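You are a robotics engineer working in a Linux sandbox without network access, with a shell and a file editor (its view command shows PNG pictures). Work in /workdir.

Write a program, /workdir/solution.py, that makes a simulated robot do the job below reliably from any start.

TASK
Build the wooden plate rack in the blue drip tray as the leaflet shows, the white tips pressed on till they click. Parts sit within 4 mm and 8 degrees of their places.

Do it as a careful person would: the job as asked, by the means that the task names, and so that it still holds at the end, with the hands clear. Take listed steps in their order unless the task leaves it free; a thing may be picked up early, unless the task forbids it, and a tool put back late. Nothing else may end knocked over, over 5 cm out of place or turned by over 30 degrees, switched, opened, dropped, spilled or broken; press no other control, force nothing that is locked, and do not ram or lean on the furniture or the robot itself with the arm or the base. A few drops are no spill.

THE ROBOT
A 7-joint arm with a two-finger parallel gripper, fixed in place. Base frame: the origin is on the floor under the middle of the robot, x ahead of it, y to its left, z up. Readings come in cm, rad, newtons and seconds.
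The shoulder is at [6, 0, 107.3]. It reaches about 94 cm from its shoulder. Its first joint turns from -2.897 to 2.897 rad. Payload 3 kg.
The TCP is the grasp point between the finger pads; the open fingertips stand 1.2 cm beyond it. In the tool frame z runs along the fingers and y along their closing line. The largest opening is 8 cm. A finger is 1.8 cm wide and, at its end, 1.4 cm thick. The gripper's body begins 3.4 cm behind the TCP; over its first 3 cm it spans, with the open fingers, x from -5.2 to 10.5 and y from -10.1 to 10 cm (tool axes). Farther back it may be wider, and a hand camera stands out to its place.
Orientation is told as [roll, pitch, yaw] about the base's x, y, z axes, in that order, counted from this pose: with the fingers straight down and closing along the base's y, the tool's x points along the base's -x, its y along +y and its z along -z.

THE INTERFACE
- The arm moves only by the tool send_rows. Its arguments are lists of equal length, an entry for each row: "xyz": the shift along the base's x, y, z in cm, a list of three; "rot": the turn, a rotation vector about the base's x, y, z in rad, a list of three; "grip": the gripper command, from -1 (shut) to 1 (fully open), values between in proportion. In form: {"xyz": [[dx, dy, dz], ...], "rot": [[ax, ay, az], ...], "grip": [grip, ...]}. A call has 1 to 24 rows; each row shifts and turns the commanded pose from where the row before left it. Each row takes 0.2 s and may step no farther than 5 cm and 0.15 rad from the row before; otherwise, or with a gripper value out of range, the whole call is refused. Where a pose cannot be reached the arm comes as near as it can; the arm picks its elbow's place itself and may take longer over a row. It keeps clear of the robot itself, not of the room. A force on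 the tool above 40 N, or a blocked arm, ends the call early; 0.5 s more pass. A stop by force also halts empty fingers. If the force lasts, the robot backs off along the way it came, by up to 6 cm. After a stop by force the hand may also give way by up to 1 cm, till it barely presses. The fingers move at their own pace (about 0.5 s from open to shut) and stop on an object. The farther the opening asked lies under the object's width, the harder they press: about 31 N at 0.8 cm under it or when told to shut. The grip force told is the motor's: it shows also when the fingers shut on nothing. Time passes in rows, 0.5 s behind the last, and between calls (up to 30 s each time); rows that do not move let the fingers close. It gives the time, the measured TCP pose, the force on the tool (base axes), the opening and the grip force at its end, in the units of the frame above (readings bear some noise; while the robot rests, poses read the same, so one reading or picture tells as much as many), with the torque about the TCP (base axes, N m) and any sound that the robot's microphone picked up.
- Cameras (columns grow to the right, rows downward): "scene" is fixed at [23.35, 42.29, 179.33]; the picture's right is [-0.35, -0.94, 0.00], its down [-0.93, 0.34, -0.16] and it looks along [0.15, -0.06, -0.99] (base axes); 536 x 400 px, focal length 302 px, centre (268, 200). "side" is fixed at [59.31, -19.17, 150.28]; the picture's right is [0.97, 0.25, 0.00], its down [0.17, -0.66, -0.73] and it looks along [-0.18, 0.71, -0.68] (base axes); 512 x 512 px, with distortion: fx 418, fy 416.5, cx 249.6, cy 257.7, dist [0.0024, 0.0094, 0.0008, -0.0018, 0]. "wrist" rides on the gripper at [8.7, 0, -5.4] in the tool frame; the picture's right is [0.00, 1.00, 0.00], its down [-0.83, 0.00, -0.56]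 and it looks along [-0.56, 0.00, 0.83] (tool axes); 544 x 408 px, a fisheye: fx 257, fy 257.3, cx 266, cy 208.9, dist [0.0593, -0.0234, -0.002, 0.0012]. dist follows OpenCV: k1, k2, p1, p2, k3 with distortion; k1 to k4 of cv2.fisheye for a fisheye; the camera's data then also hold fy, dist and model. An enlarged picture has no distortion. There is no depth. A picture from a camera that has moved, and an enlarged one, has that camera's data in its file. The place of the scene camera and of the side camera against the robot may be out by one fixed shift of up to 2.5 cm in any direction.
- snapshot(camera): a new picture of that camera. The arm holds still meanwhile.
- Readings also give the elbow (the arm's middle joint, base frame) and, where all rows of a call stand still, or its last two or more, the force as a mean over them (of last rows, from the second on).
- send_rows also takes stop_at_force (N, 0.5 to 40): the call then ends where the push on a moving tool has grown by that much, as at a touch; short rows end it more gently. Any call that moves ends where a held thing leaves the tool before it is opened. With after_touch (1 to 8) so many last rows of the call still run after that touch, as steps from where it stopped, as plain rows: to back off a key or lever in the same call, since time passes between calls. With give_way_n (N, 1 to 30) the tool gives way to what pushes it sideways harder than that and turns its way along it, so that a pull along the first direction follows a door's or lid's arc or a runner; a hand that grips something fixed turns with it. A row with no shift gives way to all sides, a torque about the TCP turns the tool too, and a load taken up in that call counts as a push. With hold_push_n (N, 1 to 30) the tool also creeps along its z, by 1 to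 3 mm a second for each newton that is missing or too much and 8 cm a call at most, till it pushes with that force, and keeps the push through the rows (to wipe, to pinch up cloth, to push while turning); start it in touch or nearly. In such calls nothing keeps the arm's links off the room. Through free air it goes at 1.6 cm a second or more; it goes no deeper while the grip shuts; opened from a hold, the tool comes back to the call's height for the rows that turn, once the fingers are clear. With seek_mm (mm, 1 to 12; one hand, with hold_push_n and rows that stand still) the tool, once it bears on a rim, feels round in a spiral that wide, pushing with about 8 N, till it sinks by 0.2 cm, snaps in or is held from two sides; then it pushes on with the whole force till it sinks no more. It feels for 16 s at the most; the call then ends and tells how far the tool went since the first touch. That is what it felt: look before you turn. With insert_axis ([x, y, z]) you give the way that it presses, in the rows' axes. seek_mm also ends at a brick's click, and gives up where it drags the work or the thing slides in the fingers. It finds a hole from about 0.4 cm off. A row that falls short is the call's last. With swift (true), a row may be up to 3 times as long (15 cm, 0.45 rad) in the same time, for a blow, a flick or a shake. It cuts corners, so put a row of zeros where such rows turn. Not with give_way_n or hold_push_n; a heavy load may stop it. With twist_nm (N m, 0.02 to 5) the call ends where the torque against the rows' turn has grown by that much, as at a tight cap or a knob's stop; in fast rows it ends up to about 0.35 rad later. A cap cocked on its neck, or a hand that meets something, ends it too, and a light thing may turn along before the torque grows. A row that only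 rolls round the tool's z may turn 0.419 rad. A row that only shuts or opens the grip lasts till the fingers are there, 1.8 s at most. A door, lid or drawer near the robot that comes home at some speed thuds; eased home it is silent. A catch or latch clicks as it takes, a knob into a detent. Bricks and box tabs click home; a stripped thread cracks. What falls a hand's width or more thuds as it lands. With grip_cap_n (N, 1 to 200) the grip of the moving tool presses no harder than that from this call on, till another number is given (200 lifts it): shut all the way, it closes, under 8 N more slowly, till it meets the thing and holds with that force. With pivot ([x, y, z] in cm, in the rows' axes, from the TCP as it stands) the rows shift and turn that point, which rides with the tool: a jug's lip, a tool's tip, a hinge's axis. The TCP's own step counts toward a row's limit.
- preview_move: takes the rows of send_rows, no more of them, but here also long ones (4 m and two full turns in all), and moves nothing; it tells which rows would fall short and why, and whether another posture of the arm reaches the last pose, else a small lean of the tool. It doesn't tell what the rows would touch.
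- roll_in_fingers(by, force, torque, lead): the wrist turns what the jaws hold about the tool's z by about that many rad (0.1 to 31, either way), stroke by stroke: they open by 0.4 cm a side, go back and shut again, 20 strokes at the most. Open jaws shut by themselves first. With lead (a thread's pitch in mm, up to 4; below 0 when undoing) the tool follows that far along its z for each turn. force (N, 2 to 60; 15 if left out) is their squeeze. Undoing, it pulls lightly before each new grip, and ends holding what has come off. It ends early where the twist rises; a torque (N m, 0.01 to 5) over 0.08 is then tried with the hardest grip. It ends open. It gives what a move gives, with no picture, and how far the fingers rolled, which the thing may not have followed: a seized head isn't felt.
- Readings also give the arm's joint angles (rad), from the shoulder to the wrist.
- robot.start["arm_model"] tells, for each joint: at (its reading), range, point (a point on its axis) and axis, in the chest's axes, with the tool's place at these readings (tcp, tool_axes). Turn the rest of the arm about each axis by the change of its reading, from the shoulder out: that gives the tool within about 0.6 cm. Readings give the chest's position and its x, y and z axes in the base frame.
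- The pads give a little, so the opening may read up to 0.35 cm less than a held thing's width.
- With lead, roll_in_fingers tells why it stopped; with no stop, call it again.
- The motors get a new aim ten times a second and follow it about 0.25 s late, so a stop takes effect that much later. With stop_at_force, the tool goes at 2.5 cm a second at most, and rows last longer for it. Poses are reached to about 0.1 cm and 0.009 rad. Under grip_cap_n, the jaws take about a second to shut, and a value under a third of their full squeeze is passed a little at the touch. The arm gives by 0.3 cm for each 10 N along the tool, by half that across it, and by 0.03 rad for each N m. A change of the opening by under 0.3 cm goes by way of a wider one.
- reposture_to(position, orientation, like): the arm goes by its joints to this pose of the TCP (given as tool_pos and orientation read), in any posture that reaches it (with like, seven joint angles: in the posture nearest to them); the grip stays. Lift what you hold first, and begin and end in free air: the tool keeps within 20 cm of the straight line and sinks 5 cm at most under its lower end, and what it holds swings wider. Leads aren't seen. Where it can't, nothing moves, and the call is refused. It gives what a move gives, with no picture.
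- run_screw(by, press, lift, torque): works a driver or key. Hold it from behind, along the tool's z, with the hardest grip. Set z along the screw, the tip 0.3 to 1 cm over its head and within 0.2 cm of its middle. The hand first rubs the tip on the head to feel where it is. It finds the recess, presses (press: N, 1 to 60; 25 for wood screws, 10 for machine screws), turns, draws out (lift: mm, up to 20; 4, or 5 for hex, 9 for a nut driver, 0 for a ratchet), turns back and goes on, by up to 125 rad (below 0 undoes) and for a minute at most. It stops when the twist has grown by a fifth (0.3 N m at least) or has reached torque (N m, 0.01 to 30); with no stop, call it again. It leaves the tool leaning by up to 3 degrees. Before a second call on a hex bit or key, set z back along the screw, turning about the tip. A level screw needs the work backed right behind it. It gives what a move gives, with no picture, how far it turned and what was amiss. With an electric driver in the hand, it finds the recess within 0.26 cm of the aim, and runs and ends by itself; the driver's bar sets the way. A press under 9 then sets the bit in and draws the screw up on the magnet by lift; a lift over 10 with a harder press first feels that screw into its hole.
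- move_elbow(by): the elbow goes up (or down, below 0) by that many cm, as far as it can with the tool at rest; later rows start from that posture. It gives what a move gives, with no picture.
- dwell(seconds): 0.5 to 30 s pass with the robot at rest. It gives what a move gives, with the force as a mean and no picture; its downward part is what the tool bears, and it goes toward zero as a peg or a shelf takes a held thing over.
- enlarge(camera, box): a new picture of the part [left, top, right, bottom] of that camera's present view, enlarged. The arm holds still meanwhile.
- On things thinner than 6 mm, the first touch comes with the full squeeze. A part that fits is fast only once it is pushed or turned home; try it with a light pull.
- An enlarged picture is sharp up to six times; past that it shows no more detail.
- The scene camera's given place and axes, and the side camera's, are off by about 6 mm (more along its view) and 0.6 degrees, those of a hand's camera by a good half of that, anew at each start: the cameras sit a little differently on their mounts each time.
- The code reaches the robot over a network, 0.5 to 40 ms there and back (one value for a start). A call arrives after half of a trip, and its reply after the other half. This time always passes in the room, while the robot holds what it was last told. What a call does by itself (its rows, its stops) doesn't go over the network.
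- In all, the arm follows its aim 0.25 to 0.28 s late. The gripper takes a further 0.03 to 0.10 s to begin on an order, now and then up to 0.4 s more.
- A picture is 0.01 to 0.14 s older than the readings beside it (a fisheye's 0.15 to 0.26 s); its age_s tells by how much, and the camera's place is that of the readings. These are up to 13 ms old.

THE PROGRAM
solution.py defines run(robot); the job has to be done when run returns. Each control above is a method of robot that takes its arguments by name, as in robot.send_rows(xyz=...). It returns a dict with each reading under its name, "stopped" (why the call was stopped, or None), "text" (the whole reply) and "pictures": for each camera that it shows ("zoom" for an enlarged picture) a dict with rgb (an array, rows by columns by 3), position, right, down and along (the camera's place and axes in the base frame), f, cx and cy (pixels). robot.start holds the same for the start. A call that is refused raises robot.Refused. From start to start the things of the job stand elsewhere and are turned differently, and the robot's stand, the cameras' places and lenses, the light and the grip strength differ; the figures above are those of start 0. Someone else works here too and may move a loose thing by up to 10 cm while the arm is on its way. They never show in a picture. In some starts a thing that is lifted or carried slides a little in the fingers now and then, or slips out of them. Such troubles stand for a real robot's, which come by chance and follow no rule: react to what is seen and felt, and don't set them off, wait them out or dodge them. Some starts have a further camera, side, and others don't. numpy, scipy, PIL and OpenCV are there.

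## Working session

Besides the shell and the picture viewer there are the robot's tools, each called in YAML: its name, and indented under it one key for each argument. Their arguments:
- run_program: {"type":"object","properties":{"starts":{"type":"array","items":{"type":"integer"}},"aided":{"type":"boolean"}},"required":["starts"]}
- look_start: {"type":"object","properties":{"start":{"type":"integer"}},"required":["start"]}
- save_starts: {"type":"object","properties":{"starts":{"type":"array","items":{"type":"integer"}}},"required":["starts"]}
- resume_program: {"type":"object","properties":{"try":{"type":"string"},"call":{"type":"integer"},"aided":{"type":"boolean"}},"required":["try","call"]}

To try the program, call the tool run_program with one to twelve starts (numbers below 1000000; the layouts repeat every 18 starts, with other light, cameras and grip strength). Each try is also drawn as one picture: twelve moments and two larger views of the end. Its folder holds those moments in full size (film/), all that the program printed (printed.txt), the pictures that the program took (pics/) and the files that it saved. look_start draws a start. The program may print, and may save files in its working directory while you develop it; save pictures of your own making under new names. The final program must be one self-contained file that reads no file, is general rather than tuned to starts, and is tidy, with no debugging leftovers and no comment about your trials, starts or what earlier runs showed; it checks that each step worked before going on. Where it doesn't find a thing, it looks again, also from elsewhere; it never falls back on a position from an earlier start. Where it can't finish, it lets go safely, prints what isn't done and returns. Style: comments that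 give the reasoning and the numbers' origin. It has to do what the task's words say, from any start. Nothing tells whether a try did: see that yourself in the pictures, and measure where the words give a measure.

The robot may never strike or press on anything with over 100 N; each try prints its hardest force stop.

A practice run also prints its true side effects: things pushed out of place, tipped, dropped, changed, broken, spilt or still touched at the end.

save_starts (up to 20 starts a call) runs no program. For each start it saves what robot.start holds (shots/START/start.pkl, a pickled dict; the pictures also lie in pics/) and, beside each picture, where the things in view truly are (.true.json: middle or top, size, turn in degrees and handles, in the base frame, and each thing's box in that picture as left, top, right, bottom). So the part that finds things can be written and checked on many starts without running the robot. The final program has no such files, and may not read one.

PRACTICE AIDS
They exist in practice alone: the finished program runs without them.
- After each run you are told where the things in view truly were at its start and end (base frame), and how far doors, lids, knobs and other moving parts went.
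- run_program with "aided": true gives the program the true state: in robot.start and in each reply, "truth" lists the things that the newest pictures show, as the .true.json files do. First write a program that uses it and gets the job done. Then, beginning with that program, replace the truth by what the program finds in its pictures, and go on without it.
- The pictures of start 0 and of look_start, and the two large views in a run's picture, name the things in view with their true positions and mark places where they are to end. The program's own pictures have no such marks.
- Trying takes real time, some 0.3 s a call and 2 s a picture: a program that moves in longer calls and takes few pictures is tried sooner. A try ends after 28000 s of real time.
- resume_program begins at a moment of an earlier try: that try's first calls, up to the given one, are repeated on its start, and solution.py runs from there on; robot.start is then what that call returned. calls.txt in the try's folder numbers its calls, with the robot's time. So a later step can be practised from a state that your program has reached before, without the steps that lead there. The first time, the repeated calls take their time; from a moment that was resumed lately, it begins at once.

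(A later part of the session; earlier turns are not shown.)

```bash
cd /workdir; cat src/h_eyes.py
```

```text
# ---------------------------------------------------------------------------------------------
# What is where

# The share of a model's edge points that lie on an edge is 0.4 to 0.9 where the thing is, and
# under 0.25 on other things. A find's merit is that share times its pattern's likeness.
MATCH = 0.33
MERIT = dict.fromkeys(PATTERNS, 0.2) | {"cup": 0.15, "tray": 0.12, "tip": 0.1}
LOOSE = ("stand", "rail", "foot", "cup", "tip")


class Scene:
    """The things on the bench, as far as the hand camera has shown them."""

    def __init__(self, robot, arm):
        self.robot, self.arm = robot, arm
        self.mount = Mount(arm.pose, robot.start["pictures"]["wrist"])
        self.things, self.tray, self.ring, self.bench = [], None, None, None

    def all(self, *kinds):
        return [t for t in self.things if t.kind in kinds]

    def snapshot(self):
        picture = self.robot.snapshot(camera="wrist")["pictures"]["wrist"]
        return View(picture, self.mount, self.arm.pose.p, self.arm.width)

    def enlarge(self, points):
        """An enlarged picture of the square round these points."""
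        whole = self.robot.start["pictures"]["wrist"]
        size = np.array(whole["rgb"].shape[1::-1])
        pixels = np.clip(to_pixels(whole, (self.arm.pose * self.mount.true).local(points)), 0, size)
        half = np.clip(np.ptp(pixels, axis=0).max() / 2, 45, size[1] / 2)
        middle = np.clip((pixels.min(0) + pixels.max(0)) / 2, half, size - half)
        corners = [int(v) for v in (*(middle - half), *(middle + half))]
        picture = self.robot.enlarge(camera="wrist", box=corners)["pictures"]["zoom"]
        return View(picture, self.mount, self.arm.pose.p, self.arm.width)

    def station(self, target, height, tilt=0.3, twist=0.0):
        """The hand's pose from which the camera, this high over the target, looks at it."""
        pose = hand_pose((0, 0, 0), self.arm.bearing(target) + twist, tilt)
        camera = pose * self.mount.true
        pose = pose.shifted(target + camera.R[:, 2] * height / camera.R[2, 2] - camera.p)
        while (self.arm.slack(pose) < 3 or not self.clears_leaflet(pose)) and self.arm.radius(pose.p) > 40:
            pose = pose.shifted(-self.arm.outward(pose.p))
        return pose

    def clears_leaflet(self, hand):
        """The leaflet is the one thing that is too tall to pass over."""
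        arm = self.arm
        solids = sum(hand_solids(arm.opening), [])
        if arm.held:
            load = arm.seat(corners_of(arm.held.solids))
            solids.append(box(*np.stack([load.min(0), load.max(0)], 1).ravel()))
        return all(distance_to(hand.local(t.points()[::3]), solid) > 1.0
                   for t in self.all("leaflet") for solid in solids)

    def fly(self, goal, by_way_of=None):
        """Goes to rest at a pose that is high over all things, as the present one or by_way_of is."""
        arm = self.arm
        stops = arm.detour(by_way_of or arm.pose, goal, self.clears_leaflet)
        # The arm follows 0.25 s late and so cuts corners: it is to be clear before it turns off.
        stops = [by_way_of] + stops if by_way_of else stops[1:]
        if not arm.move(*stops, rest=3):
            raise Trouble(f"the arm was stopped on its way ({arm.reply['stopped']})")

    def view_from(self, pose):
        self.fly(pose)
        return self.snapshot()

    def sight_tray(self):
        """The tray's rough pose: from the first pictures, else by looking round."""
        arm, pictures = self.arm, self.robot.start["pictures"]
        # As a first guess, the bench is some 30 cm under the hand.
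        level = flat(*arm.shoulder[:2], arm.pose.p[2] - 31)
        views = [View(pictures["wrist"], self.mount, arm.pose.p, arm.width), View(pictures["scene"])]
        sightings = sorted(filter(None, (rough_tray(v, level, 110) for v in views)), key=lambda s: -s[0])
        aims = [s[1].p for s in sightings] + [
            (level * flat(0, 0, 0, arm.bearing(arm.pose.p) + turn))((70, 0, 0)) for turn in (0, -0.7, -1.4, 0.7)]
        for aim in aims:
            view = self.view_from(self.station(aim, 42))
            seen = rough_tray(view, flat(*aim), 50)
            if seen and seen[0] > 0.3:
                if np.linalg.norm(seen[1].p - aim) > 8:
                    view = self.view_from(self.station(seen[1].p, 42))
                    seen = rough_tray(view, flat(*seen[1].p), 40) or seen
                pose = seen[1]
                return view, pose * flat(0, 0, 0, np.pi * (pose.R[:, 1] @ arm.outward(pose.p) < 0))
        raise Trouble("the tray is not to be seen")

    def fit_tray(self, rough, views):
        """Fits the tray, and roughly the camera's mount, to views from all round."""
        # The sight lines to the tray's middle meet at about its true height.
        across, aims, turns = [0.01 * np.eye(3)], [0.01 * (rough.p + UP)], [0.0]
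        for view in views:
            seen = rough_tray(view, flat(*rough.p), 30)
            if seen and seen[0] > 0.4:
                way = unit(seen[1].p + UP - view.camera.p)
                across.append(np.eye(3) - np.outer(way, way))
                aims.append(across[-1] @ view.camera.p)
                turns.append(wrap(2 * (seen[1].yaw - rough.yaw)) / 2)
        start = flat(*np.linalg.solve(sum(across), sum(aims)) - UP, rough.yaw + np.median(turns))
        results = []
        for rise in (0.0, -1.5, 1.5, -3.0):
            tray, self.mount.true = Thing("tray", start.raised(rise)), self.mount.told
            for mount, widths in ((None, (1.2, 0.9, 0.6)), (self.mount, (0.6, 0.4)), (self.mount, (0.25, 0.15, 0.08))):
                share = fit([Freedom([tray], tray.pose, (1, 1, 1, 0, 0, 0.05))], views, [], mount, widths)[tray][0]
            results.append((share, tray, self.mount.true))
        share, tray, self.mount.true = max(results, key=lambda result: result[0])
        note("tray", [(r[0], r[1].pose.p[2]) for r in results], self.mount.error())
        if share < MATCH:
            raise Trouble("the tray's outline does not fit")
        return tray

    def survey(self):
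        """Finds the bench's height, calibrates the camera and finds all parts."""
        first, rough = self.sight_tray()
        views = [first] + [self.view_from(self.station(rough((x, -2, 0)), 38)) for x in (-28, 28)]
        views += [self.view_from(self.station(rough((0, -12, 1)), 30, tilt, twist))
                  for twist, tilt in ((-1.5, 0.45), (1.5, 0.45), (3.0, 0.1))]
        tray = self.tray = self.fit_tray(rough, views)
        self.mount.doubt = 0.2
        rings = [Thing("ring", tray.pose * flat(0, 0, 0, turn) * flat(0, RING_Y, 0)) for turn in (0, np.pi)]
        shares = [locate(on_bench(ring, 0.05, 0), views, [tray])[0] for ring in rings]
        tray.pose = tray.pose * flat(0, 0, 0, np.pi * np.argmax(shares))
        self.ring = Thing("ring", tray.pose * flat(0, RING_Y, 0), tray)
        self.things, self.bench = [tray, self.ring], Bench(tray, views)

        for kind in ("leaflet", "stand", "stand", "rail", "rail", "foot", "foot", "cup"):
            self.add(kind, views)
        self.calibrate()
        for thing, shift in itertools.product(self.all("tray", "leaflet", *LOOSE), (0.6, 0.15)):
            note("again", thing.kind, thing.pose.p, self.measure(thing, views, shift), thing.pose.p)
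        self.fill_stands(views)
        self.bench.map(views, self.things)
        for _ in range(2):
            self.add("tip", views)

    def add(self, kind, views):
        """Finds one more thing of a kind; if need be in further pictures, which join the views."""
        refuted = []
        for x, y in ((None, None), (-32, 10), (32, 10), (-22, -18), (22, -18), (0, 5)):
            if x is not None:
                views.append(self.view_from(self.station(self.tray.pose((x, y, 0)), 36, 0.15)))
            for _ in range(3):
                thing, merit = find(kind, self.bench, views, self.things + refuted)
                note("find", kind, merit)
                if merit < MERIT[kind]:
                    break
                if kind != "tip" or self.confirm(thing):
                    return self.things.append(thing)
                refuted.append(thing)
        if kind != "leaflet":
            raise Trouble(f"a {kind} is not to be seen")

    def confirm(self, thing):
        """Measures a small thing in a close-up. False if it is something else."""
        self.fly(self.station(thing.pose.p, 28, 0.25))
        view = self.enlarge(thing.pose([(x, y, 1) for x in (-2.5, 2.5) for y in (-2.5, 2.5)]))
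        share, count = self.measure(thing, [view], 0.3)
        note("confirm", thing.kind, thing.pose.p, share, count)
        return share > 0.48 and count >= 12

    def calibrate(self):
        """Fits the camera's mount to close-ups of a rail's holes, taken from four sides."""
        rails = self.all("rail")
        aim = min((r.pose.p for r in rails), key=lambda p: np.linalg.norm(p - self.tray.pose.p))
        near = aim + [(x, y, 2) for x in (-10, 10) for y in (-10, 10)]
        views = []
        for twist, tilt in ((3.0, 0.1), (1.5, 0.45), (0.0, 0.0), (-1.5, 0.45)):
            self.fly(self.station(aim, 27, tilt, twist))
            views.append(self.enlarge(near))
        level = Freedom(rails + [self.tray], self.tray.pose, (0, 0, 0.5, 0, 0, 0))
        each = [on_bench(t, 0.5, 0.03) for t in rails] + [on_bench(self.tray, 0.5, 0.03, [self.ring])]
        scores = fit([level] + each, views, self.things, self.mount, (0.2, 0.12, 0.08, 0.04, 0.03, 0.03))
        if max(scores[rail][0] for rail in rails) < 0.45:
            raise Trouble("the hand camera's calibration does not fit")
        self.bench.top = self.tray.pose.p[2]
        for thing in self.things:
            thing.pose = thing.pose.raised(self.bench.top - thing.pose.p[2])
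        self.bench.chart.frame.p[2] = self.bench.top

    def fill_stands(self, views):
        """Notes the rods in the stands' holes. The two darkest are the pegs."""
        rods = [Thing("dowel", stand.pose * flat(x, y, STAND_FLOOR), stand)
                for stand in self.all("stand") for x, y in STAND_HOLES]
        shades = [brightness_along(rod, views, rods, np.arange(4, 8.2, 0.5))[0] for rod in rods]
        for rank, k in enumerate(np.argsort(shades)):
            self.things.append(Thing("peg" if rank < 2 else "dowel", rods[k].pose, rods[k].home))
            rods[k].settle_on(None)

    def measure(self, thing, views, shift=0.15):
        """Fits a standing thing's pose near where it was. If it does not match, it keeps the old one."""
        old = thing.pose
        # The tray's own outline is soft; its ring and the parts in it have sharper edges.
        helpers = [t for t in thing.family() if thing is self.tray and t.kind in ("ring", "foot", "rail")]
        share, count = locate(on_bench(thing, shift, 0.6 * shift / thing.size, helpers), views, self.things)
        if share < MATCH or count < 12:
            thing.move_to(old)
        return share, count

    def measure_well(self, thing, views):
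        """measure, with a wider search too: a narrow one can lock on a shadow beside an edge."""
        near, pose = self.measure(thing, views, 0.1), thing.pose
        wide = self.measure(thing, views, 0.28)
        if wide[0] > near[0] + 0.05 and wide[1] >= 30:
            return wide
        thing.move_to(pose)
        return near

    def follow(self, thing, views):
        """Finds a loose thing anew within 13 cm of where it was. True if it is found."""
        kind, old = thing.kind, thing.pose
        others = [t for t in self.things if t not in thing.family()]
        half = 13 + PATTERNS[kind][3]
        chart = Chart(flat(*old.p[:2], self.bench.top), half, half, 0.4 if kind == "tray" else 0.2)
        best = MERIT[kind], None
        for likeness, pose in candidates(kind, chart, views, self.bench, others, 12):
            if likeness <= best[0] or np.linalg.norm((pose.p - old.p)[:2]) > 13:
                continue
            # The patterns are the same turned half round. Its pins tell how a foot lies;
            # for the others the nearer way is taken.
            for flip in (0, 1) if kind == "foot" else (pose.R[:, 0] @ old.R[:, 0] < 0,):
                thing.move_to(pose * flat(0, 0, 0, np.pi * flip))
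                share, count = self.measure(thing, views, 0.6 if kind == "tray" else 0.25)
                if share >= MATCH and count >= 12 and likeness * share > best[0]:
                    best = likeness * share, thing.pose
        thing.move_to(best[1] or old)
        if best[1] and kind in BARS:
            scan_along(thing, views, self.things)
            self.measure(thing, views)
        return bool(best[1])

    def refresh(self, view):
        """Checks the loose things that the view shows well. Returns those that were moved or are gone."""
        changed = []
        for thing in [t for t in self.all("tray", *LOOSE) if t.home is None and t is not self.arm.held]:
            ray = thing.pose(thing.middle) - view.camera.p
            if np.linalg.norm(ray) > 42 or not view.shows(thing.corners()).any():
                continue
            old = thing.pose
            share, count = self.measure(thing, [view], 0.1)
            whole = count > 0.55 * len(thing.edges(old.local(view.camera.p))[0])
            if share >= MATCH or not whole:
                thing.move_to(old)  # measuring is left to a look that is aimed at the thing
            else:
                self.follow(thing, [view])
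                changed.append(thing)
        return changed
```

```bash
cd /workdir; cat src/i_hands.py
```

```text
# ---------------------------------------------------------------------------------------------
# Picking and placing

class Place:
    """Where a part is to go. pose() follows its hosts; depth is how far it sinks into them."""

    def __init__(self, name, kind, hosts, pose, depth):
        self.name, self.kind, self.hosts, self.pose, self.depth = name, kind, hosts, pose, depth
        self.part = None


def upright(pose):
    """The least turn that stands a pose upright."""
    lean = np.cross(pose.R[:, 2], UP)
    return rot(unit(lean) * np.arctan2(np.linalg.norm(lean), pose.R[2, 2]))


GIVE = 0.03  # cm along the tool for each N, from the data sheet


class Hands:
    """Takes parts and puts them down, by sight and by touch."""

    def __init__(self, robot):
        self.robot = robot
        self.arm = Arm(robot)
        self.scene = Scene(robot, self.arm)
        self.reserve = 0.25  # the room that a plan keeps for a grip that comes out a little off

    def site(self, part, pose, things=None, reserve=None):
        reserve = self.reserve if reserve is None else reserve
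        return Site(self.arm, self.scene.bench, things or self.scene.things, part, pose, reserve)

    def plan(self, part, *poses, limit=np.inf):
        """choose_grip for a part that is to be held at all these poses."""
        return choose_grip(part.kind, [(self.site(part, pose), pose) for pose in poses], limit)

    # ----- moving

    def hang(self, hand):
        """How far the hand, or what it holds, reaches under the TCP."""
        arm = self.arm
        points = corners_of(sum(hand_solids(arm.opening), []))
        swing = 0.0
        if arm.held:
            points = np.vstack([points, arm.seat(corners_of(arm.held.solids))])
            if arm.held.kind in BARS:  # held off its middle, it may dip at one end
                swing = np.clip(4 * (np.hypot(*arm.seat.inv().p[:2]) - 1), 0, 10)
        return swing - (points @ hand.R[2]).min()

    def above(self, hand):
        """The pose over this one at which the hand and its load pass over all things."""
        tops = [t.corners()[:, 2].max() for t in self.scene.things if t.kind != "leaflet" and t is not self.arm.held]
        top = max(tops + [self.scene.bench.top + STAND_FLOOR + PEG_H])
        return hand.raised(max(top + self.hang(hand) + 2.5 - hand.p[2], 0))

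    def travel(self, goal):
        """Goes up, across and to rest over the goal."""
        start = self.above(self.arm.pose)
        self.scene.fly(self.above(goal), start if start.p[2] > self.arm.pose.p[2] + 0.5 else None)

    def feel_down(self, goal, force, fine):
        """Goes to the goal and gives up at a touch; over the last `fine` cm at 1 cm a second."""
        arm = self.arm
        if fine and arm.pose.p[2] - goal.p[2] > fine + 0.3:
            if not arm.move(goal.raised(fine), step=0.5, stop_at_force=force):
                return False
        return arm.move(goal, step=0.2 if fine else 0.5, rest=1 if fine else 3, stop_at_force=force)

    def lower(self, goal, fine=0.0):
        """Goes down to the goal through what should be free air. False if it isn't."""
        # The jolt of starting can pass for a touch; a real one comes again at the same height.
        height = np.inf
        while not self.feel_down(goal, 5, fine):
            note("touch", goal.local(self.arm.pose.p), self.arm.reply["contact_force"])
            if self.arm.pose.p[2] > height - 0.3:
                return False
            height = self.arm.pose.p[2]
        return True

    # ----- picking

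    def sight(self, part, view):
        """Measures a part that is to be picked. False if it isn't where it was."""
        scene = self.scene
        if part.home and part.home.kind in ("stand", "tray"):
            scene.measure(part.home, [view])
        if part.kind in BARS and not part.home:
            scan_along(part, [view], scene.things)
        share, count = scene.measure(part, [view], 0.1 if part.home else 0.2)
        note("sight", part.kind, share, count)
        return share >= MATCH and count >= 12

    def reach_for(self, part, goal):
        """Brings the open hand over the part, for a grip that also serves at goal()."""
        arm, scene = self.arm, self.scene
        for _ in range(5):
            _, grip, hand, opening = self.plan(part, part.pose, goal())
            if grip is None:
                raise Cramped(f"there is no way to take the {part.kind}")
            before, arm.opening = part.pose, opening
            self.travel(hand)
            view = scene.snapshot()
            scene.refresh(view)
            seen, moved = self.sight(part, view), part.gone_from(before) > 1.5
            if seen and not moved:
                hand = part.pose * before.inv() * hand
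                if np.isfinite(self.site(part, part.pose, reserve=0).judge(hand, grip.width, part.pose)[0]):
                    return grip, hand
            elif not moved:
                self.look_for(part)
        raise Trouble(f"the {part.kind} does not stay in sight")

    def grasp(self, part, goal):
        """Closes the fingers on the part. Returns its seat in them."""
        arm = self.arm
        grip, hand = self.reach_for(part, goal)
        opening = arm.opening
        note("pick", part.kind, grip.pose.p, hand_angles(grip.pose), opening, arm.slack(hand), arm.twist(hand))
        near = hand.raised(part.corners()[:, 2].max() + 2.4 - hand.p[2])
        if not (arm.move(Pose((*near.p[:2], arm.pose.p[2]), near.R)) and self.lower(near)):
            raise Trouble(f"the hand touched something over the {part.kind}")
        # A last look from close by, since a loose thing may be moved at any time.
        before = part.pose
        if not self.sight(part, self.scene.snapshot()) or part.gone_from(before) > 0.8:
            raise Trouble(f"the {part.kind} is no longer where it was")
        note("near", before.local(part.pose.p), rotvec(before.R.T @ part.pose.R)[2])
        near, hand = (part.pose * before.inv() * pose for pose in (near, hand))
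        if not (arm.trim(near, 0.08) and self.lower(hand, 0.6)):
            raise Trouble(f"the hand touched something on its way to the {part.kind}")
        arm.grip(0.0)
        note("grip", arm.width, arm.reply["grasp_force"], arm.reply["contact_force"], hand.local(arm.pose.p))
        if abs(arm.width - grip.width + 0.1) > 0.35:
            arm.grip(opening)
            raise Trouble(f"the fingers did not close on the {part.kind}")
        # The fingers have centred the part between them.
        seat = arm.pose.inv() * part.pose
        seat.p[1] = hand.local(part.pose.p)[1]
        return seat

    def pick(self, part, goal):
        seat = self.grasp(part, goal)
        part.settle_on(None)
        self.arm.hold(part, seat)

    def look_for(self, part):
        """Looks round for a part, or for what it stands in, that is not where it was."""
        scene, root = self.scene, part
        while root.home:
            root = root.home
        self.travel(self.arm.pose)
        views = []
        for twist in (0.0, 1.2, -1.2):
            views.append(scene.view_from(scene.station(root.pose.p, 34, 0.2, twist)))
            if scene.follow(root, views):
                return note("followed", root.kind, root.pose.p)
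        raise Trouble(f"the {root.kind} is not to be seen")

    # ----- placing

    def check_seat(self, views):
        """Measures how the held part sits in the fingers: as gripped, slid down, or also turned.

        True if one of these matches the pictures.
        """
        arm, part = self.arm, self.arm.held
        tool, results = views[-1].tool, []
        level = Pose(tool.p, tool.R @ rot((0, hand_angles(tool)[1], 0)).T)  # its z points down
        # One camera hardly tells depth, so a freer fit has to match clearly better to be believed.
        ways = [((0.08, 0.03, 0.08, 0.005, 0.01, 0.01), 0.0),
                ((0.08, 0.03, 0.6, 0.005, 0.01, 0.01), 0.06),
                ((0.5, 0.03, 0.7, 0.005, 0.12, 0.01), 0.12)]
        if part.kind == "foot" and arm.width < 1:  # held by a pin, it can also turn about that
            ways.append(((0.1, 0.03, 0.5, 0.005, 0.04, 0.12), 0.09))
        for spread, penalty in ways:
            part.pose = tool * arm.seat
            share, count = locate(Freedom([part], level, spread), views, self.scene.things)
            results.append((share - penalty, tool.inv() * part.pose))
        share, seat = max(results, key=lambda result: result[0])
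        note("seat", part.kind, [(r[0], r[1].p - arm.seat.p, rotvec(r[1].R @ arm.seat.R.T)[1]) for r in results], count)
        arm.hold(part, seat if share > MATCH else arm.seat)
        return share > MATCH

    def present_grip(self):
        grip = Grip((0, 0, 0), 0, 0, self.arm.width + 0.1)
        grip.pose = self.arm.seat.inv()
        return grip

    def hand_for(self, pose):
        """The best pose of the hand that puts the held part there, and the opening to let go with."""
        part = self.arm.held
        _, hand, opening = self.site(part, pose, reserve=0).best(self.present_grip(), pose)
        if hand is None:
            raise Trouble(f"the {part.kind} cannot be put down as it is held")
        return hand, opening

    def aim(self, pose):
        """The pose of the hand nearest to the present one that puts the held part there."""
        arm, part = self.arm, self.arm.held
        now = arm.pose * arm.seat
        if part.kind in ROUND:
            pose = Pose(pose.p, pose.R @ rot(UP * Pose(R=pose.R.T @ upright(now) @ now.R).yaw))
        else:
            pose = max(alike(part.kind, pose), key=lambda p: p.R[:, 0] @ now.R[:, 0])
        return pose * arm.seat.inv()

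    def measure_hosts(self, place, views):
        """True if all that the part is to go into shows where it was."""
        shares = []
        for host in place.hosts:
            old = host.pose
            shares.append(self.scene.measure_well(host, views))
            note("host", host.kind, shares[-1], old.local(host.pose.p), rotvec(old.R.T @ host.pose.R))
        return all(share >= MATCH or count < 12 for share, count in shares)

    def carry_to(self, place):
        """Brings the held part over its place, as that lies now. Returns the opening to let go with."""
        scene = self.scene
        for _ in range(4):
            before = place.pose()
            hand, opening = self.hand_for(before)
            self.travel(hand)
            view = scene.snapshot()
            scene.refresh(view)
            if np.linalg.norm(place.pose().p - before.p) > 1.0:
                continue
            if place.hosts and place.hosts[0].home:  # each push shifts the light tray a little
                scene.measure(scene.tray, [view])
            if self.measure_hosts(place, [view]):
                return opening
            self.look_for(place.hosts[0])
        raise Trouble(f"the place of the {place.name} does not stay in sight")

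    def line_up(self, place):
        """Measures part and place close together. Returns the hand's pose with the part seated."""
        arm, scene, part = self.arm, self.scene, self.arm.held
        # From 2 cm over the mouth, the camera sees past the part's lower end into it.
        over = self.aim(place.pose()).raised(place.depth + 2.0)
        if arm.pose.p[2] > over.p[2]:
            clear = arm.move(Pose((*over.p[:2], arm.pose.p[2]), over.R)) and self.lower(over)
        else:
            clear = arm.move(arm.pose.raised(over.p[2] - arm.pose.p[2]), over, step=1.0, rest=3)
        if not clear:
            raise Trouble(f"the {part.kind} touched something over its place")
        near = np.vstack([part.corners(), place.pose()([(x, y, 0) for x in (-2.5, 2.5) for y in (-2.5, 2.5)])])
        views = [scene.snapshot() if part.kind in BARS else scene.enlarge(near)]
        if not self.check_seat(views) and place.depth:
            raise Trouble(f"the {part.kind} does not sit in the fingers as it should")
        if not self.measure_hosts(place, views):
            raise Trouble(f"the place of the {place.name} is not where it was")
        return self.aim(place.pose())

    def push(self, hand, force):
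        """Lowers the part till it bears with this force. Returns how far it stays over its seat."""
        arm = self.arm
        self.feel_down(hand.raised(-0.7 - 2 * GIVE * force), force, 9)
        note("down", force, arm.pose.p - hand.p, arm.reply["contact_force"], rotvec(arm.pose.R @ hand.R.T))
        return arm.pose.p[2] - hand.p[2]

    def feel_round(self, radius):
        """Bears on the rim with some 7 N and goes round a small circle, so that the part drops in."""
        middle = self.arm.pose.raised(-7 * GIVE)
        circle = [middle.shifted(radius * np.array([np.cos(a), np.sin(a), 0])) for a in np.arange(11) * np.pi / 5]
        self.arm.move(*circle, middle, rest=1)

    def insert(self, hand, place, radius):
        """Sets the part into its place. True if it is home."""
        arm = self.arm
        mouth = hand.raised(place.depth + 0.4)
        arm.move(mouth.raised(1.2))
        if self.lower(mouth):
            arm.trim(mouth, 0.06)
        note("mouth", mouth.local(arm.pose.p), rotvec(arm.pose.R @ mouth.R.T), arm.reply["contact_force"])
        if not place.depth:
            return abs(self.push(hand, 4)) < 0.6
        # A foot that misses its channel stands 0.4 high on a rib; the others stay higher still.
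        home = 0.25 if place.kind == "foot" else 0.45
        arm.sounds = ""
        short = self.push(hand, 10)
        if short > home:
            self.feel_round(radius)
            short = self.push(hand, 14)
        if place.kind == "tip":
            for force in (16, 24, 34):
                if "snap" not in arm.sounds and short > -0.9:
                    short = self.push(hand, force)
            return "snap" in arm.sounds
        return -0.8 < short < home  # deeper than that, it has gone past its place

    def put(self, place):
        """Puts the held part at the place and lets go."""
        arm, part = self.arm, self.arm.held
        opening = self.carry_to(place)
        if not any(self.insert(self.line_up(place), place, radius) for radius in (0.12, 0.2, 0.3)):
            raise Trouble(f"the {place.name} did not go in")
        pose = self.aim(place.pose()) * arm.seat
        if arm.reply["contact_force"][2] > 5:
            arm.move(arm.pose.raised(GIVE * arm.reply["contact_force"][2]))
        arm.hold(None)
        arm.grip(opening)
        part.pose = pose
        part.settle_on(place.hosts[0] if place.hosts else None)
        self.travel(arm.pose)
```

```bash
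cd /workdir; cat src/j_job.py dbg.py drop.py lab.py st.py t12.py ed.py
```

```text
# ---------------------------------------------------------------------------------------------
# The job

def on(host, x, y, z):
    """A pose that follows the host."""
    return lambda: host.pose * flat(x, y, z)


class Job(Hands):
    def __init__(self, robot):
        super().__init__(robot)
        self.places = []
        self.tray_home = None  # where the tray stood before it was drawn nearer

    # ----- making room

    def spots(self, part, taken):
        """Places at which a part can be set aside, the handiest first. Cells in `taken` stay free."""
        scene, bench = self.scene, self.scene.bench
        if part.kind in ("dowel", "peg"):
            for stand, (x, y) in itertools.product(scene.all("stand"), STAND_HOLES):
                pose = on(stand, x, y, STAND_FLOOR)
                if all(np.linalg.norm(rod.pose.p - pose().p) > 1 for rod in stand.riders) and not bench.read(taken, pose().p):
                    yield Place(part.kind, part.kind, [stand], pose, STAND_H - STAND_FLOOR)
            return
        taken = taken | bench.covered([t for t in scene.things if t is not part and t.kind != "leaflet"])
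        gaps = bench.gaps(taken)
        _, half, _ = part.solids[0]
        radius = half[:2].min()
        spine = np.linspace(-1, 1, 13)[:, None] * (*(half[:2] - 0.6 * radius) * (half[:2] > radius), 0)
        grid = bench.chart.points(0)[::4, ::4].reshape(-1, 3)
        distance = np.linalg.norm(grid - part.pose.p, axis=1)
        stretch = np.maximum(np.linalg.norm((grid - self.arm.shoulder)[:, :2], axis=1) - 72, 0)
        yaws = np.radians([0] if part.kind in ROUND else np.arange(0, 180 if part.kind == "rail" else 360, 7.5))
        yaws, costs = yaws + scene.tray.pose.yaw, []
        for yaw in yaws:
            points = grid[:, None] + spine @ rot(UP * yaw).T
            edge, gap = (bench.read(m, points).min(1) - radius for m in (bench.room, gaps))
            cost = 0.1 * distance + 0.4 * stretch + np.maximum(2.6 - gap, 0) + np.maximum(2.0 - edge, 0)
            costs.append(np.where((edge > 0.8) & (gap > 0.8), cost, np.inf))
        costs = np.array(costs)
        for _ in range(60):
            turn, cell = np.unravel_index(costs.argmin(), costs.shape)
            if not np.isfinite(costs[turn, cell]):
                return
            yield Place(part.kind, part.kind, [], functools.partial(flat, *grid[cell], yaws[turn]), 0.0)
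            costs[np.ix_(np.abs(wrap(yaws - yaws[turn])) < 0.35, np.linalg.norm(grid - grid[cell], axis=1) < 5)] = np.inf

    def find_spot(self, part, goal, taken):
        """A spot that the part can be brought to, and from there on to the goal."""
        found = []
        for spot in self.spots(part, self.scene.bench.covered([]) if taken is None else taken):
            pose = spot.pose()
            if part is self.arm.held:
                cost = self.site(part, pose, reserve=0.1).best(self.present_grip(), pose)[0]
            else:
                cost = self.plan(part, part.pose, pose)[0]
            if np.isfinite(cost):
                cost += self.plan(part, pose, goal or pose)[0]
            if np.isfinite(cost):
                found.append((cost + 0.5 * len(found), spot))
                if len(found) == 4:
                    break
        if not found:
            raise Cramped(f"there is no room to set the {part.kind} aside")
        note("spot", part.kind, [f[0] for f in found])
        return min(found, key=lambda f: f[0])[1]

    def set_aside(self, part, goal=None, taken=None):
        spot = self.find_spot(part, goal, taken)
        if part is not self.arm.held:
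            self.pick(part, spot.pose)
        self.put(spot)

    def free_up(self, part):
        """Sets aside the neighbour that keeps the hand from the part."""
        scene = self.scene
        movable = [t for t in scene.all("foot", "rail", "dowel", "peg", "tip", "cup") if t is not part and not self.is_built_in(t)]
        for other in sorted(movable, key=lambda t: np.linalg.norm(t.pose.p - part.pose.p))[:4]:
            site = self.site(part, part.pose, [t for t in scene.things if t is not other])
            if choose_grip(part.kind, [(site, part.pose)])[1] and self.plan(other, other.pose)[1]:
                return self.set_aside(other, taken=scene.bench.gaps(scene.bench.covered([part])) < 7)
        raise Cramped(f"there is no way to take the {part.kind}")

    def sweep(self, shift):
        """The cells that the tray passes over on a shift, and the loose things that are in its way."""
        tray, bench = self.scene.tray, self.scene.bench
        swept = bench.covered([Thing("tray", tray.pose.shifted(k * shift)) for k in np.linspace(0, 1, 6)])
        gaps, before = bench.gaps(swept), bench.gaps(bench.covered([tray]))
        # A finger has to fit between the tray and a loose rail. What gets no nearer is not in the way.
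        return swept, [t for t in self.scene.all(*LOOSE) if t.home is None and bench.read(gaps, t.points()).min()
                       < min(2.0 if t.kind == "rail" else 0.6, bench.read(before, t.points()).min() - 0.3)]

    def plan_shift(self, needs):
        """The shift of the tray that makes the needs, each (kind, pose), easiest to reach; or None."""
        scene, tray = self.scene, self.scene.tray
        fixed = [t for t in scene.things if t.kind in ("tray", "leaflet", "stand") or t.home]
        start, best = tray.pose, (np.inf, None)
        for y, x in itertools.product(-np.arange(12.0), (0, -2, 2, -4, 4)):
            shift = start.R @ (x, y, 0)
            # Sliding is a step that can fail, so it has to save about 0.3 rad of tilt at each need.
            # Drawn sideways by its ring, the tray tends to swing round behind it.
            cost = (3 + 0.3 * abs(y) + 0.8 * abs(x)) * bool(x or y)
            if cost >= best[0]:
                continue
            swept, in_way = self.sweep(shift)
            if shift.any() and ((scene.bench.room[swept] == 0).mean() > 0.01 or any(t.kind == "stand" for t in in_way)):
                continue
            cost += 4 * len(in_way)
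            tray.move_to(start.shifted(shift))
            for kind, pose in needs:
                pose = pose.shifted(shift)
                cost += choose_grip(kind, [(self.site(Thing(kind, pose), pose, fixed), pose)])[0]
            tray.move_to(start)
            if cost < best[0]:
                best = cost, shift
        note("shift", best)
        return best[1]

    def slide_tray(self, shift):
        """Clears the way and slides the tray over the bench, holding it by its ring."""
        arm, scene, tray = self.arm, self.scene, self.scene.tray
        swept, in_way = self.sweep(shift)
        for thing in in_way:
            self.set_aside(thing, taken=scene.bench.gaps(swept) < 1.3)
        before = tray.pose
        self.grasp(scene.ring, lambda: scene.ring.pose.shifted(shift))
        start = arm.pose
        if np.linalg.norm(tray.pose.p - before.p) < 1.0:
            # The laden tray slides with about 5 N, so 15 N means that it has met something.
            arm.move(start.shifted(shift), step=0.5, rest=1, stop_at_force=15)
        note("slid", arm.pose.p - start.p, shift, arm.reply["contact_force"])
        tray.move_to(tray.pose.shifted((arm.pose.p - start.p) * (1, 1, 0)))
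        arm.grip(8.0)
        self.travel(arm.pose)
        view = scene.snapshot()
        # The ring is where the hand left it, but the tray may have turned about it.
        locate(Freedom([tray, *tray.riders], scene.ring.pose, (0.2, 0.2, 0, 0, 0, 0.06)), [view], scene.things)
        if scene.measure(tray, [view])[0] < MATCH:
            self.look_for(tray)

    def make_room(self, place):
        """Draws the tray nearer if the place, or a dowel's in a rail, is hard to reach."""
        pose = place.pose()
        needs = [(place.kind, pose)]
        if place.kind == "rail":
            needs += [("dowel", pose * flat(x, 0, RAIL_H - RAIL_HOLE)) for x in (DOWEL_XS[0], DOWEL_XS[-1])]
        shift = self.plan_shift(needs)
        if shift is not None and shift.any():
            self.tray_home = self.scene.tray.pose.p if self.tray_home is None else self.tray_home
            self.slide_tray(shift)

    def return_tray(self):
        """Pushes the tray back to 3 cm from where it stood; the front holes stay in easy reach there."""
        if self.tray_home is not None:
            way = self.tray_home - self.scene.tray.pose.p
            if np.linalg.norm(way) > 4:
                self.slide_tray(way - 3 * unit(way))
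            self.tray_home = None

    # ----- one part

    def is_built_in(self, part):
        return any(part is place.part for place in self.places)

    def choose(self, place):
        """The free part that is easiest to bring to the place, and whether one grip will do."""
        free = [t for t in self.scene.all(place.kind) if not self.is_built_in(t)]
        goal, tray = place.pose(), self.scene.tray.pose.p
        # Of two rails, the one next to the tray goes first: that frees the way for the tray.
        costs = [self.plan(t, t.pose, goal)[0] + (1.0 if t.kind == "rail" else 0.05) * np.linalg.norm(
            np.cross(t.pose.p - tray, t.pose.R[:, 0]) if t.kind == "rail" else t.pose.p - goal.p) for t in free]
        if np.isfinite(min(costs)):
            return free[np.argmin(costs)], True
        return min(free, key=lambda t: self.plan(t, t.pose)[0]), False

    def bring(self, place):
        arm = self.arm
        if arm.held:  # after a failed try, a fresh grip gives a known seat
            self.set_aside(arm.held, place.pose())
        goal = place.pose()
        if place.name == "back rail" or not np.isfinite(self.plan(Thing(place.kind, goal), goal)[0]):
            self.make_room(place)
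        part, at_once = self.choose(place)
        if not at_once and not self.plan(part, part.pose)[1]:
            self.free_up(part)
            part, at_once = self.choose(place)
        if not at_once:
            self.set_aside(part, place.pose())
        self.pick(part, place.pose)
        self.put(place)
        self.check(part, place)
        place.part = part

    def check(self, part, place):
        view = self.scene.snapshot()
        old = part.pose
        r = locate(Freedom([part], part.pose, (0.1, 0.1, 0.3, 0.01, 0.01, 0.005)), [view], self.scene.things)
        note("after", r, old.local(part.pose.p), rotvec(old.R.T @ part.pose.R))
        part.pose = old
        share, count = self.scene.measure_well(part, [view])
        if part.kind in ROUND:  # its hole tells its place better than the picture does
            part.pose = old
        if share < MATCH:
            raise Trouble(f"the {place.name} does not show in its place")

    def attempt(self, step, *arguments):
        """Does a step; after trouble it goes clear and tries again."""
        self.reserve = 0.25
        for tries_left in range(5, -1, -1):
            try:
                return step(*arguments)
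            except Trouble as trouble:
                print(f"Trouble: {trouble}.")
                note("TROUBLE", trouble)
                if not tries_left:
                    raise
                if isinstance(trouble, Cramped):
                    self.reserve = 0.4 * self.reserve
                self.travel(self.arm.pose)

    # ----- the leaflet's steps

    def install(self, name, kind, hosts, pose, depth):
        place = Place(name, kind, hosts, pose, depth)
        note("=====", place.name, self.arm.reply["clock"])
        self.places.append(place)
        self.attempt(self.bring, place)
        return place.part

    def build(self):
        self.scene.survey()
        tray, ring = self.scene.tray, self.scene.ring
        feet = {side: self.install(f"{side} foot", "foot", [tray], on(tray, x, 0, TRAY_FLOOR), 1.2)
                for side, x in (("left", -FOOT_X), ("right", FOOT_X))}

        def across(y):
            left, right = (foot.pose((0, y, FOOT_H)) for foot in feet.values())
            return flat(*(left + right) / 2, np.arctan2(*(right - left)[1::-1]))

        rails = {row: self.install(f"{row} rail", "rail", list(feet.values()), functools.partial(across, y), PIN_H)
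                 for row, y in (("front", FRONT_PIN_Y), ("back", BACK_PIN_Y))}
        for row in ("back", "front"):
            for k, x in enumerate(DOWEL_XS):
                self.install(f"dowel {k + 1} of the {row} rail", "dowel", [rails[row]],
                             on(rails[row], x, 0, RAIL_H - RAIL_HOLE), RAIL_HOLE)
            self.attempt(self.return_tray)
        pegs = {side: self.install(f"{side} peg", "peg", [foot], on(foot, 0, FOOT_HOLE_Y, FOOT_H - FOOT_HOLE), FOOT_HOLE)
                for side, foot in feet.items()}
        for side, peg in pegs.items():
            self.install(f"{side} tip", "tip", [peg], on(peg, 0, 0, PEG_H - SPIGOT_H), SPIGOT_H)
        self.install("cup", "cup", [tray], on(ring, 0, 0, TRAY_FLOOR), RING_TOP - TRAY_FLOOR)

import time, pickle, traceback, os
np.set_printoptions(precision=2,suppress=True,linewidth=250)
def _f(x):
    if isinstance(x,(float,np.floating)): return f'{x:.2f}'
    if isinstance(x,np.ndarray): return '['+' '.join(f'{v:.3f}' if abs(v)<.1 else f'{v:.2f}' for v in x.ravel())+']'
    if isinstance(x,(list,tuple)): return '('+' '.join(_f(v) for v in x)+')'
    return str(x)
LOG=open('notes.txt','w')
def note(*a): LOG.write(f'{Spy.n:3d} '+' '.join(_f(x) for x in a)+'\n'); LOG.flush()
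class Spy:
    n=0; views=[]; job=None; recs=[]; truth={}
    def __init__(s,r): s.r=r; s.start=r.start; s.Refused=r.Refused
    def flush(s):
        for n,v in Spy.views:
            sc=Spy.job.scene; im=np.ascontiguousarray(v.picture['rgb'][:,:,::-1]).copy()
            for t in sc.things:
                P,_=visible_edges(t,v,sc.things)
                for u,w in v.project(t.pose(P)): cv2.circle(im,(int(round(u*16)),int(round(w*16))),8,(0,0,255),-1,cv2.LINE_AA,4)
            cv2.imwrite(f'o{n:04d}.jpg',im)
            Spy.recs.append((n,v.picture,v.tool.p,v.opening,(sc.mount.told.p,sc.mount.told.R,sc.mount.true.p,sc.mount.true.R),[(t.kind,t.pose.p,t.pose.R,sc.things.index(t.home) if t.home in sc.things else -1) for t in sc.things],sc.things.index(sc.arm.held) if sc.arm.held in sc.things else -1))
        Spy.views=[]
    def __getattr__(s,k):
        f=getattr(s.r,k)
        def g(**kw):
            if k not in('snapshot','enlarge'): s.flush()
            Spy.n+=1; r=f(**kw)
            if r.get('stopped') and 'as much as was asked' not in r['stopped']: note('   stopped:',r['stopped'],r['width'],r['tool_pos'])
            if r.get('truth') is not None and k in('snapshot','enlarge'): Spy.truth[Spy.n]=r['truth']
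            extra=set(r)-{'stopped','text','clock','tool_pos','orientation','contact_force','torque','width','grasp_force','joint angles','elbow','pictures','chest position','chest axes','mean force','truth'}
            extra={x for x in extra if not x.startswith(('joints allow','stopped in row'))} if k not in('snapshot','enlarge') else 0
            if extra: note('   extra',{k:r[k] for k in extra})
            return r
        return g
_vi=View.__init__
def _init(s,*a,**k):
    _vi(s,*a,**k)
    if s.mount and Spy.n: Spy.views.append((Spy.n,s))
View.__init__=_init
def run(robot):
    t0=time.time(); spy=Spy(robot); job=Spy.job=Job(spy)
    try: job.build()
    except Slipped as e:
        arm,sc=job.arm,job.scene; part=arm.held; note('SLIPPED',part.kind,part.pose.p,arm.reply['text'][-400:]); print('SLIPPED',part.kind,Spy.n); arm.hold(None); sc.things.remove(part); at=np.array([*part.pose.p[:2],sc.bench.top]); arm.grip(3); job.travel(arm.pose)
        for tw in (0,1.3,-1.3): sc.view_from(sc.station(at,34,.2,tw))
    except Exception: traceback.print_exc(limit=-3,file=LOG); print(traceback.format_exc(limit=-1))
    spy.flush(); pickle.dump(Spy.truth,open('truth.pkl','wb')); pickle.dump(Spy.recs,open('recs.pkl','wb')); LOG.flush()
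    print('done',sum(p.part is not None for p in job.places),'real',round(time.time()-t0),'cpu',round(time.process_time()))

def run(robot):
    spy=Spy(robot); job=Spy.job=Job(spy); arm,sc=job.arm,job.scene
    rng=np.random.default_rng(int(abs(robot.start['pictures']['wrist']['rgb'].sum())%100000))
    real=job.bring; count=[0]
    def bring(place):
        if place.kind in BARS: return real(place)
        if place.kind=='dowel' and rng.random()<.3: return real(place)
        part,_=job.choose(place); goal=place.pose
        if not np.isfinite(job.plan(part,part.pose,goal())[0]): goal=lambda:part.pose
        job.pick(part,goal); hand=job.hand_for(goal())[0]
        poses=[arm.pose]
        for g in (job.above(arm.pose),job.above(arm.pose),job.above(hand)): poses+=arm.route(poses[-1],g)
        rows=[(b.p-a.p,rotvec(b.R@a.R.T)) for a,b in zip(poses,poses[1:])]
        k=int(rng.integers(2,min(len(rows),21)+1)); rows=(rows+[(np.zeros(3),np.zeros(3))]*3)[:k+2]
        grip=[-1.0]*k+[(arm.width+.7)/4-1]*2
        arm.opening=arm.width+.7
        arm.read(spy.send_rows(xyz=[[float(v) for v in r[0]] for r in rows],rot=[[float(v) for v in r[1]] for r in rows],grip=grip))
        note('DROP',part.kind,k,part.pose.p); at=np.array([*part.pose.p[:2],sc.bench.top]); arm.hold(None); sc.things.remove(part); arm.grip(8); job.travel(arm.pose)
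        for tw in (0,1.5,-1.5): sc.view_from(sc.station(at,30,.35,tw))
        place.part=Thing(place.kind,place.pose())
    job.bring=bring
    job.return_tray=lambda:None
    try: job.build()
    except Exception: traceback.print_exc(limit=-3,file=LOG); print(traceback.format_exc(limit=-1))
    spy.flush(); pickle.dump(Spy.truth,open('truth.pkl','wb')); pickle.dump(Spy.recs,open('recs.pkl','wb')); LOG.flush()
import pickle,json,sys,glob,time
exec(''.join(open(f).read() for f in sorted(glob.glob('/workdir/src/*.py'))))
from mont import mont
def truth(s):
    th={}
    for f in glob.glob(f'/workdir/shots/{s%18}/pics/*.true.json'):
        for t in json.load(open(f))['things']: th[(t['name'],tuple(t['centre']))]=t
    return list(th.values())
def load(s,run='009'):
    log,w,p,o=pickle.load(open(glob.glob(f'/workdir/runs/{"009" if s<9 else "010"}_start{s}/log.pkl')[0],'rb'))
    m=Mount(hand_pose(p,o[2],o[1],o[0]),w)
    return m,[View(pic,m,tcp,width) for pic,tcp,width in log]
def bgr(v): return np.ascontiguousarray(v.picture['rgb'][:,:,::-1])
np.set_printoptions(precision=3,suppress=True,linewidth=200)
def overlay(v,things,others=None,k=1):
    im=bgr(v).copy()
    if k!=1: im=cv2.resize(im,None,fx=k,fy=k,interpolation=cv2.INTER_CUBIC)
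    for t in things:
        P,_=visible_edges(t,v,others if others is not None else things)
        for u,w in (v.project(t.pose(P))+.5)*k-.5: cv2.circle(im,(int(round(u*16)),int(round(w*16))),10,(0,0,255),-1,cv2.LINE_AA,4)
    return im
def true_things(s):
    o=[]
    for t in truth(s):
        k=t['name'].split()[-1]
        o.append(Thing(k,flat(*t['centre'][:2],t['foot_top_z'][0],np.radians(t['yaw']))))
    return o
def calibrated(s):
    m,V=load(s); T=true_things(s); tray=[t for t in T if t.kind=='tray'][0]
    fit([Freedom([tray],tray.pose,(1,1,1,0,0,.03))],V[:3]+V[3::2],[],m,(0.6,.4,.3,.15,.08))
    R=[t for t in T if t.kind=='rail']
    for t in R: t.pose=t.pose.raised(tray.pose.p[2]-74)
    fit([Freedom(R+[tray],tray.pose,(0,0,1,0,0,0))]+[on_bench(t,1,.05) for t in R+[tray]],V[4::2],T,m,(.2,.12,.08,.04,.03,.03))
    m.doubt=.2
    return m,V,tray
def recs(run):
    out={}
    for n,pic,p,op,(a,b,c,d),T,h in pickle.load(open(glob.glob(f'/workdir/runs/{run}/recs.pkl')[0],'rb')):
        m=Mount.__new__(Mount); m.told=Pose(a,b); m.true=Pose(c,d); m.doubt=.2
        K=[Thing(k,Pose(q,R)) for k,q,R,_ in T]
        for t,x in zip(K,T):
            if x[3]>=0: t.settle_on(K[x[3]])
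        out[n]=(View(pic,m,p,op),K,K[h] if h>=0 else None)
    return out
import re,sys,glob
for d in sorted(sum([glob.glob(f'runs/{p}_start*') for p in sys.argv[1:]],[])):
    out=[]; name=''; first=True; stuck=0; n=0
    for l in open(d+'/notes.txt'):
        if '=====' in l: name=' '.join(l.split()[2:-1]).replace(' of the ','').replace(' rail','' if 'dowel' in l else ' rail').replace('dowel ','d'); first=True; n+=1
        if ' seat ' in l:
            H=re.findall(r'\((-?[\d.]+) \[(\S+) (\S+) (\S+)\] (\S+?)\)',l)
            if not H: continue
            k=max(range(len(H)),key=lambda i:float(H[i][0]))
            if k or float(H[k][0])<.45: out.append(f'{name}{"" if first else "*"}:h{k} {H[k][0]} x{H[k][1]} z{H[k][3]} r{H[k][4]}')
            first=False
        if 'down 14' in l: stuck+=1
        if 'TROUBLE' in l or 'SLIPPED' in l or 'thud' in l or 'stopped:' in l: out.append(name+'!'+l.strip()[:70].replace('TROUBLE ',''))
    print(d[5:],n,'stuck',stuck,'|',' | '.join(out[:9]))
from p3 import *
def state(run,n):
    R=recs(run); ns=list(R); V=[]
    for k in ns:
        if R[k][0].picture.get('model')!='fisheye': break
        V.append(R[k][0]); V[-1].mount=R[n][0].mount
    K=R[n][1]; B=Bench(K[0],V); B.map(V,R[[k for k in ns if k>26][0]][1])
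    class Rb: start=pickle.load(open(f'shots/{int(run.split("start")[1])%18}/start.pkl','rb'))
    return Sim(Arm(Rb),B,K)
if __name__=='__main__':
    J=state('016_start6',48); f=[t for t in J.scene.all('foot') if not t.home][0]
    for res in (0.25,0.1,0.0):
        site=J.site(f,f.pose,reserve=res); o=[]
        for g in grips('foot'):
            c,h,op=site.best(g,f.pose)
            if h is not None: o.append('%s %s c%.1f sl%.1f'%(g.pose.p.round(1),hand_angles(g.pose)[:2].round(2),c,J.arm.slack(h)))
        print(res,len(o),*o[:8],sep='\n  ')
    cv2.imwrite('/tmp/m.png',draw(J.arm,J.scene.bench,J.scene.things,[]))
def sub(p,a,b):
    p='/workdir/src/'+p if not p.startswith('/') else p
    s=open(p).read(); assert s.count(a)==1,(p,s.count(a),a); open(p,'w').write(s.replace(a,b))
```

```bash
cd /workdir; cat runs/017_start27/notes.txt; ls runs/017_start27 runs/017_start6 runs/017_start8 | head -120; tail -20 runs/017_start6/notes.txt; grep -n DROP runs/017_start8/notes.txt; tail -12 runs/017_start8/notes.txt
```

```text
 12 tray ((0.34 69.82) (0.31 65.41) (0.45 70.27) (0.23 63.72)) [0.26 -0.73 1.15 -0.007 -0.008 -0.001]
 12 find leaflet 0.34
 12 find stand 0.20
 12 find stand 0.19
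 14 find stand 0.20
 14 find rail 0.26
 14 find rail 0.23
 14 find foot 0.22
 14 find foot 0.14
 16 find foot 0.16
 18 find foot 0.16
 20 find foot 0.16
 22 find foot 0.16
 24 find foot 0.15
Traceback (most recent call last):
  File "solution.py", line 1847, in build
    self.scene.survey()
    ~~~~~~~~~~~~~~~~~^^
  File "solution.py", line 1191, in survey
    self.add(kind, views)
    ~~~~~~~~^^^^^^^^^^^^^
  File "solution.py", line 1215, in add
    raise Trouble(f"a {kind} is not to be seen")
<run_path>.Trouble: a foot is not to be seen
runs/017_start27:
calls.txt
film
film.png
notes.txt
o0002.jpg
o0004.jpg
o0006.jpg
o0008.jpg
o0010.jpg
o0012.jpg
o0014.jpg
o0016.jpg
o0018.jpg
o0020.jpg
o0022.jpg
o0024.jpg
pics
printed.txt
recs.pkl
solution.py
truth.pkl

runs/017_start6:
calls.txt
film
film.png
notes.txt
o0002.jpg
o0004.jpg
o0006.jpg
o0008.jpg
o0011.jpg
o0013.jpg
o0015.jpg
o0017.jpg
o0019.jpg
o0021.jpg
o0023.jpg
o0025.jpg
o0027.jpg
o0030.jpg
pics
printed.txt
recs.pkl
solution.py
truth.pkl

runs/017_start8:
calls.txt
film
film.png
notes.txt
o0002.jpg
o0004.jpg
o0006.jpg
o0008.jpg
o0010.jpg
o0012.jpg
o0014.jpg
o0016.jpg
o0018.jpg
o0020.jpg
o0022.jpg
o0024.jpg
o0026.jpg
o0029.jpg
o0035.jpg
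o0039.jpg
o0045.jpg
o0047.jpg
o0050.jpg
o0057.jpg
o0061.jpg
o0067.jpg
o0069.jpg
o0073.jpg
o0080.jpg
o0083.jpg
o0091.jpg
o0093.jpg
o0097.jpg
o0105.jpg
o0107.jpg
o0111.jpg
o0116.jpg
o0119.jpg
o0127.jpg
o0129.jpg
o0132.jpg
o0141.jpg
o0143.jpg
o0146.jpg
o0148.jpg
o0151.jpg
o0159.jpg
o0161.jpg
o0163.jpg
o0165.jpg
o0168.jpg
o0177.jpg
o0179.jpg
o0182.jpg
o0184.jpg
o0187.jpg
o0193.jpg
o0196.jpg
o0202.jpg
o0204.jpg
o0207.jpg
o0215.jpg
o0217.jpg
o0220.jpg
o0222.jpg
o0225.jpg
o0234.jpg
o0236.jpg
o0238.jpg
o0240.jpg
o0243.jpg
 23 confirm tip [23.38 79.93 73.99] 0.70 67.00
 23 find tip 0.40
 25 confirm tip [33.57 47.80 73.99] 0.74 68.00
 25 ===== left foot 64.20
 27 sight foot 0.69 199.00
 27 pick foot [0.000 0.000 2.87] [-1.57 0.38 0.000] 3.80 8.76 3.26
 30 sight foot 0.72 181.00
 30 near [0.029 0.015 0.000] 0.00
 33 grip 1.93 43.90 (0.50 0.30 -0.60) [-0.061 0.014 0.065]
 34    stopped: stopped in row 7: the held thing left the tool; the commanded pose is now the measured one 0.00 (66.77 47.82 91.96)
Traceback (most recent call last):
  File "solution.py", line 1125, in fly
    if not arm.move(*stops, rest=3):
           ~~~~~~~~^^^^^^^^^^^^^^^^
  File "solution.py", line 442, in move
    return self.send(rows + [(np.zeros(3), np.zeros(3))] * rest, **options)
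           ~~~~~~~~~^^^^^^^^^^^^^^^^^^^^^^^^^^^^^^^^^^^^^^^^^^^^^^^^^^^^^^^
  File "solution.py", line 411, in send
    raise Slipped(self.held)
<run_path>.Slipped: <<run_path>.Thing object at 0x7f6689e112d0>
98:137 DROP dowel 13 [60.06 57.23 88.91]
106:155 DROP dowel 7 [56.19 37.40 89.05]
114:173 DROP dowel 6 [28.35 70.95 88.88]
134:211 DROP dowel 9 [43.56 70.39 88.89]
142:230 DROP dowel 16 [54.98 52.10 88.85]
150:248 DROP dowel 8 [56.43 36.80 89.04]
158:267 DROP dowel 7 [60.88 32.83 88.80]
165:287 DROP dowel 7 [32.63 72.41 88.65]
186:329 DROP peg 7 [33.44 67.64 88.90]
194:347 DROP peg 9 [54.90 42.59 88.86]
202:365 DROP tip 10 [34.64 62.23 88.91]
376 TROUBLE there is no way to take the tip
377 TROUBLE there is no way to take the tip
378 TROUBLE there is no way to take the tip
Traceback (most recent call last):
  File "solution.py", line 1454, in pick
    seat = self.grasp(part, goal)
  File "solution.py", line 1429, in grasp
    grip, hand = self.reach_for(part, goal)
                 ~~~~~~~~~~~~~~^^^^^^^^^^^^
  File "solution.py", line 1412, in reach_for
    raise Cramped(f"there is no way to take the {part.kind}")
<run_path>.Cramped: there is no way to take the tip
```

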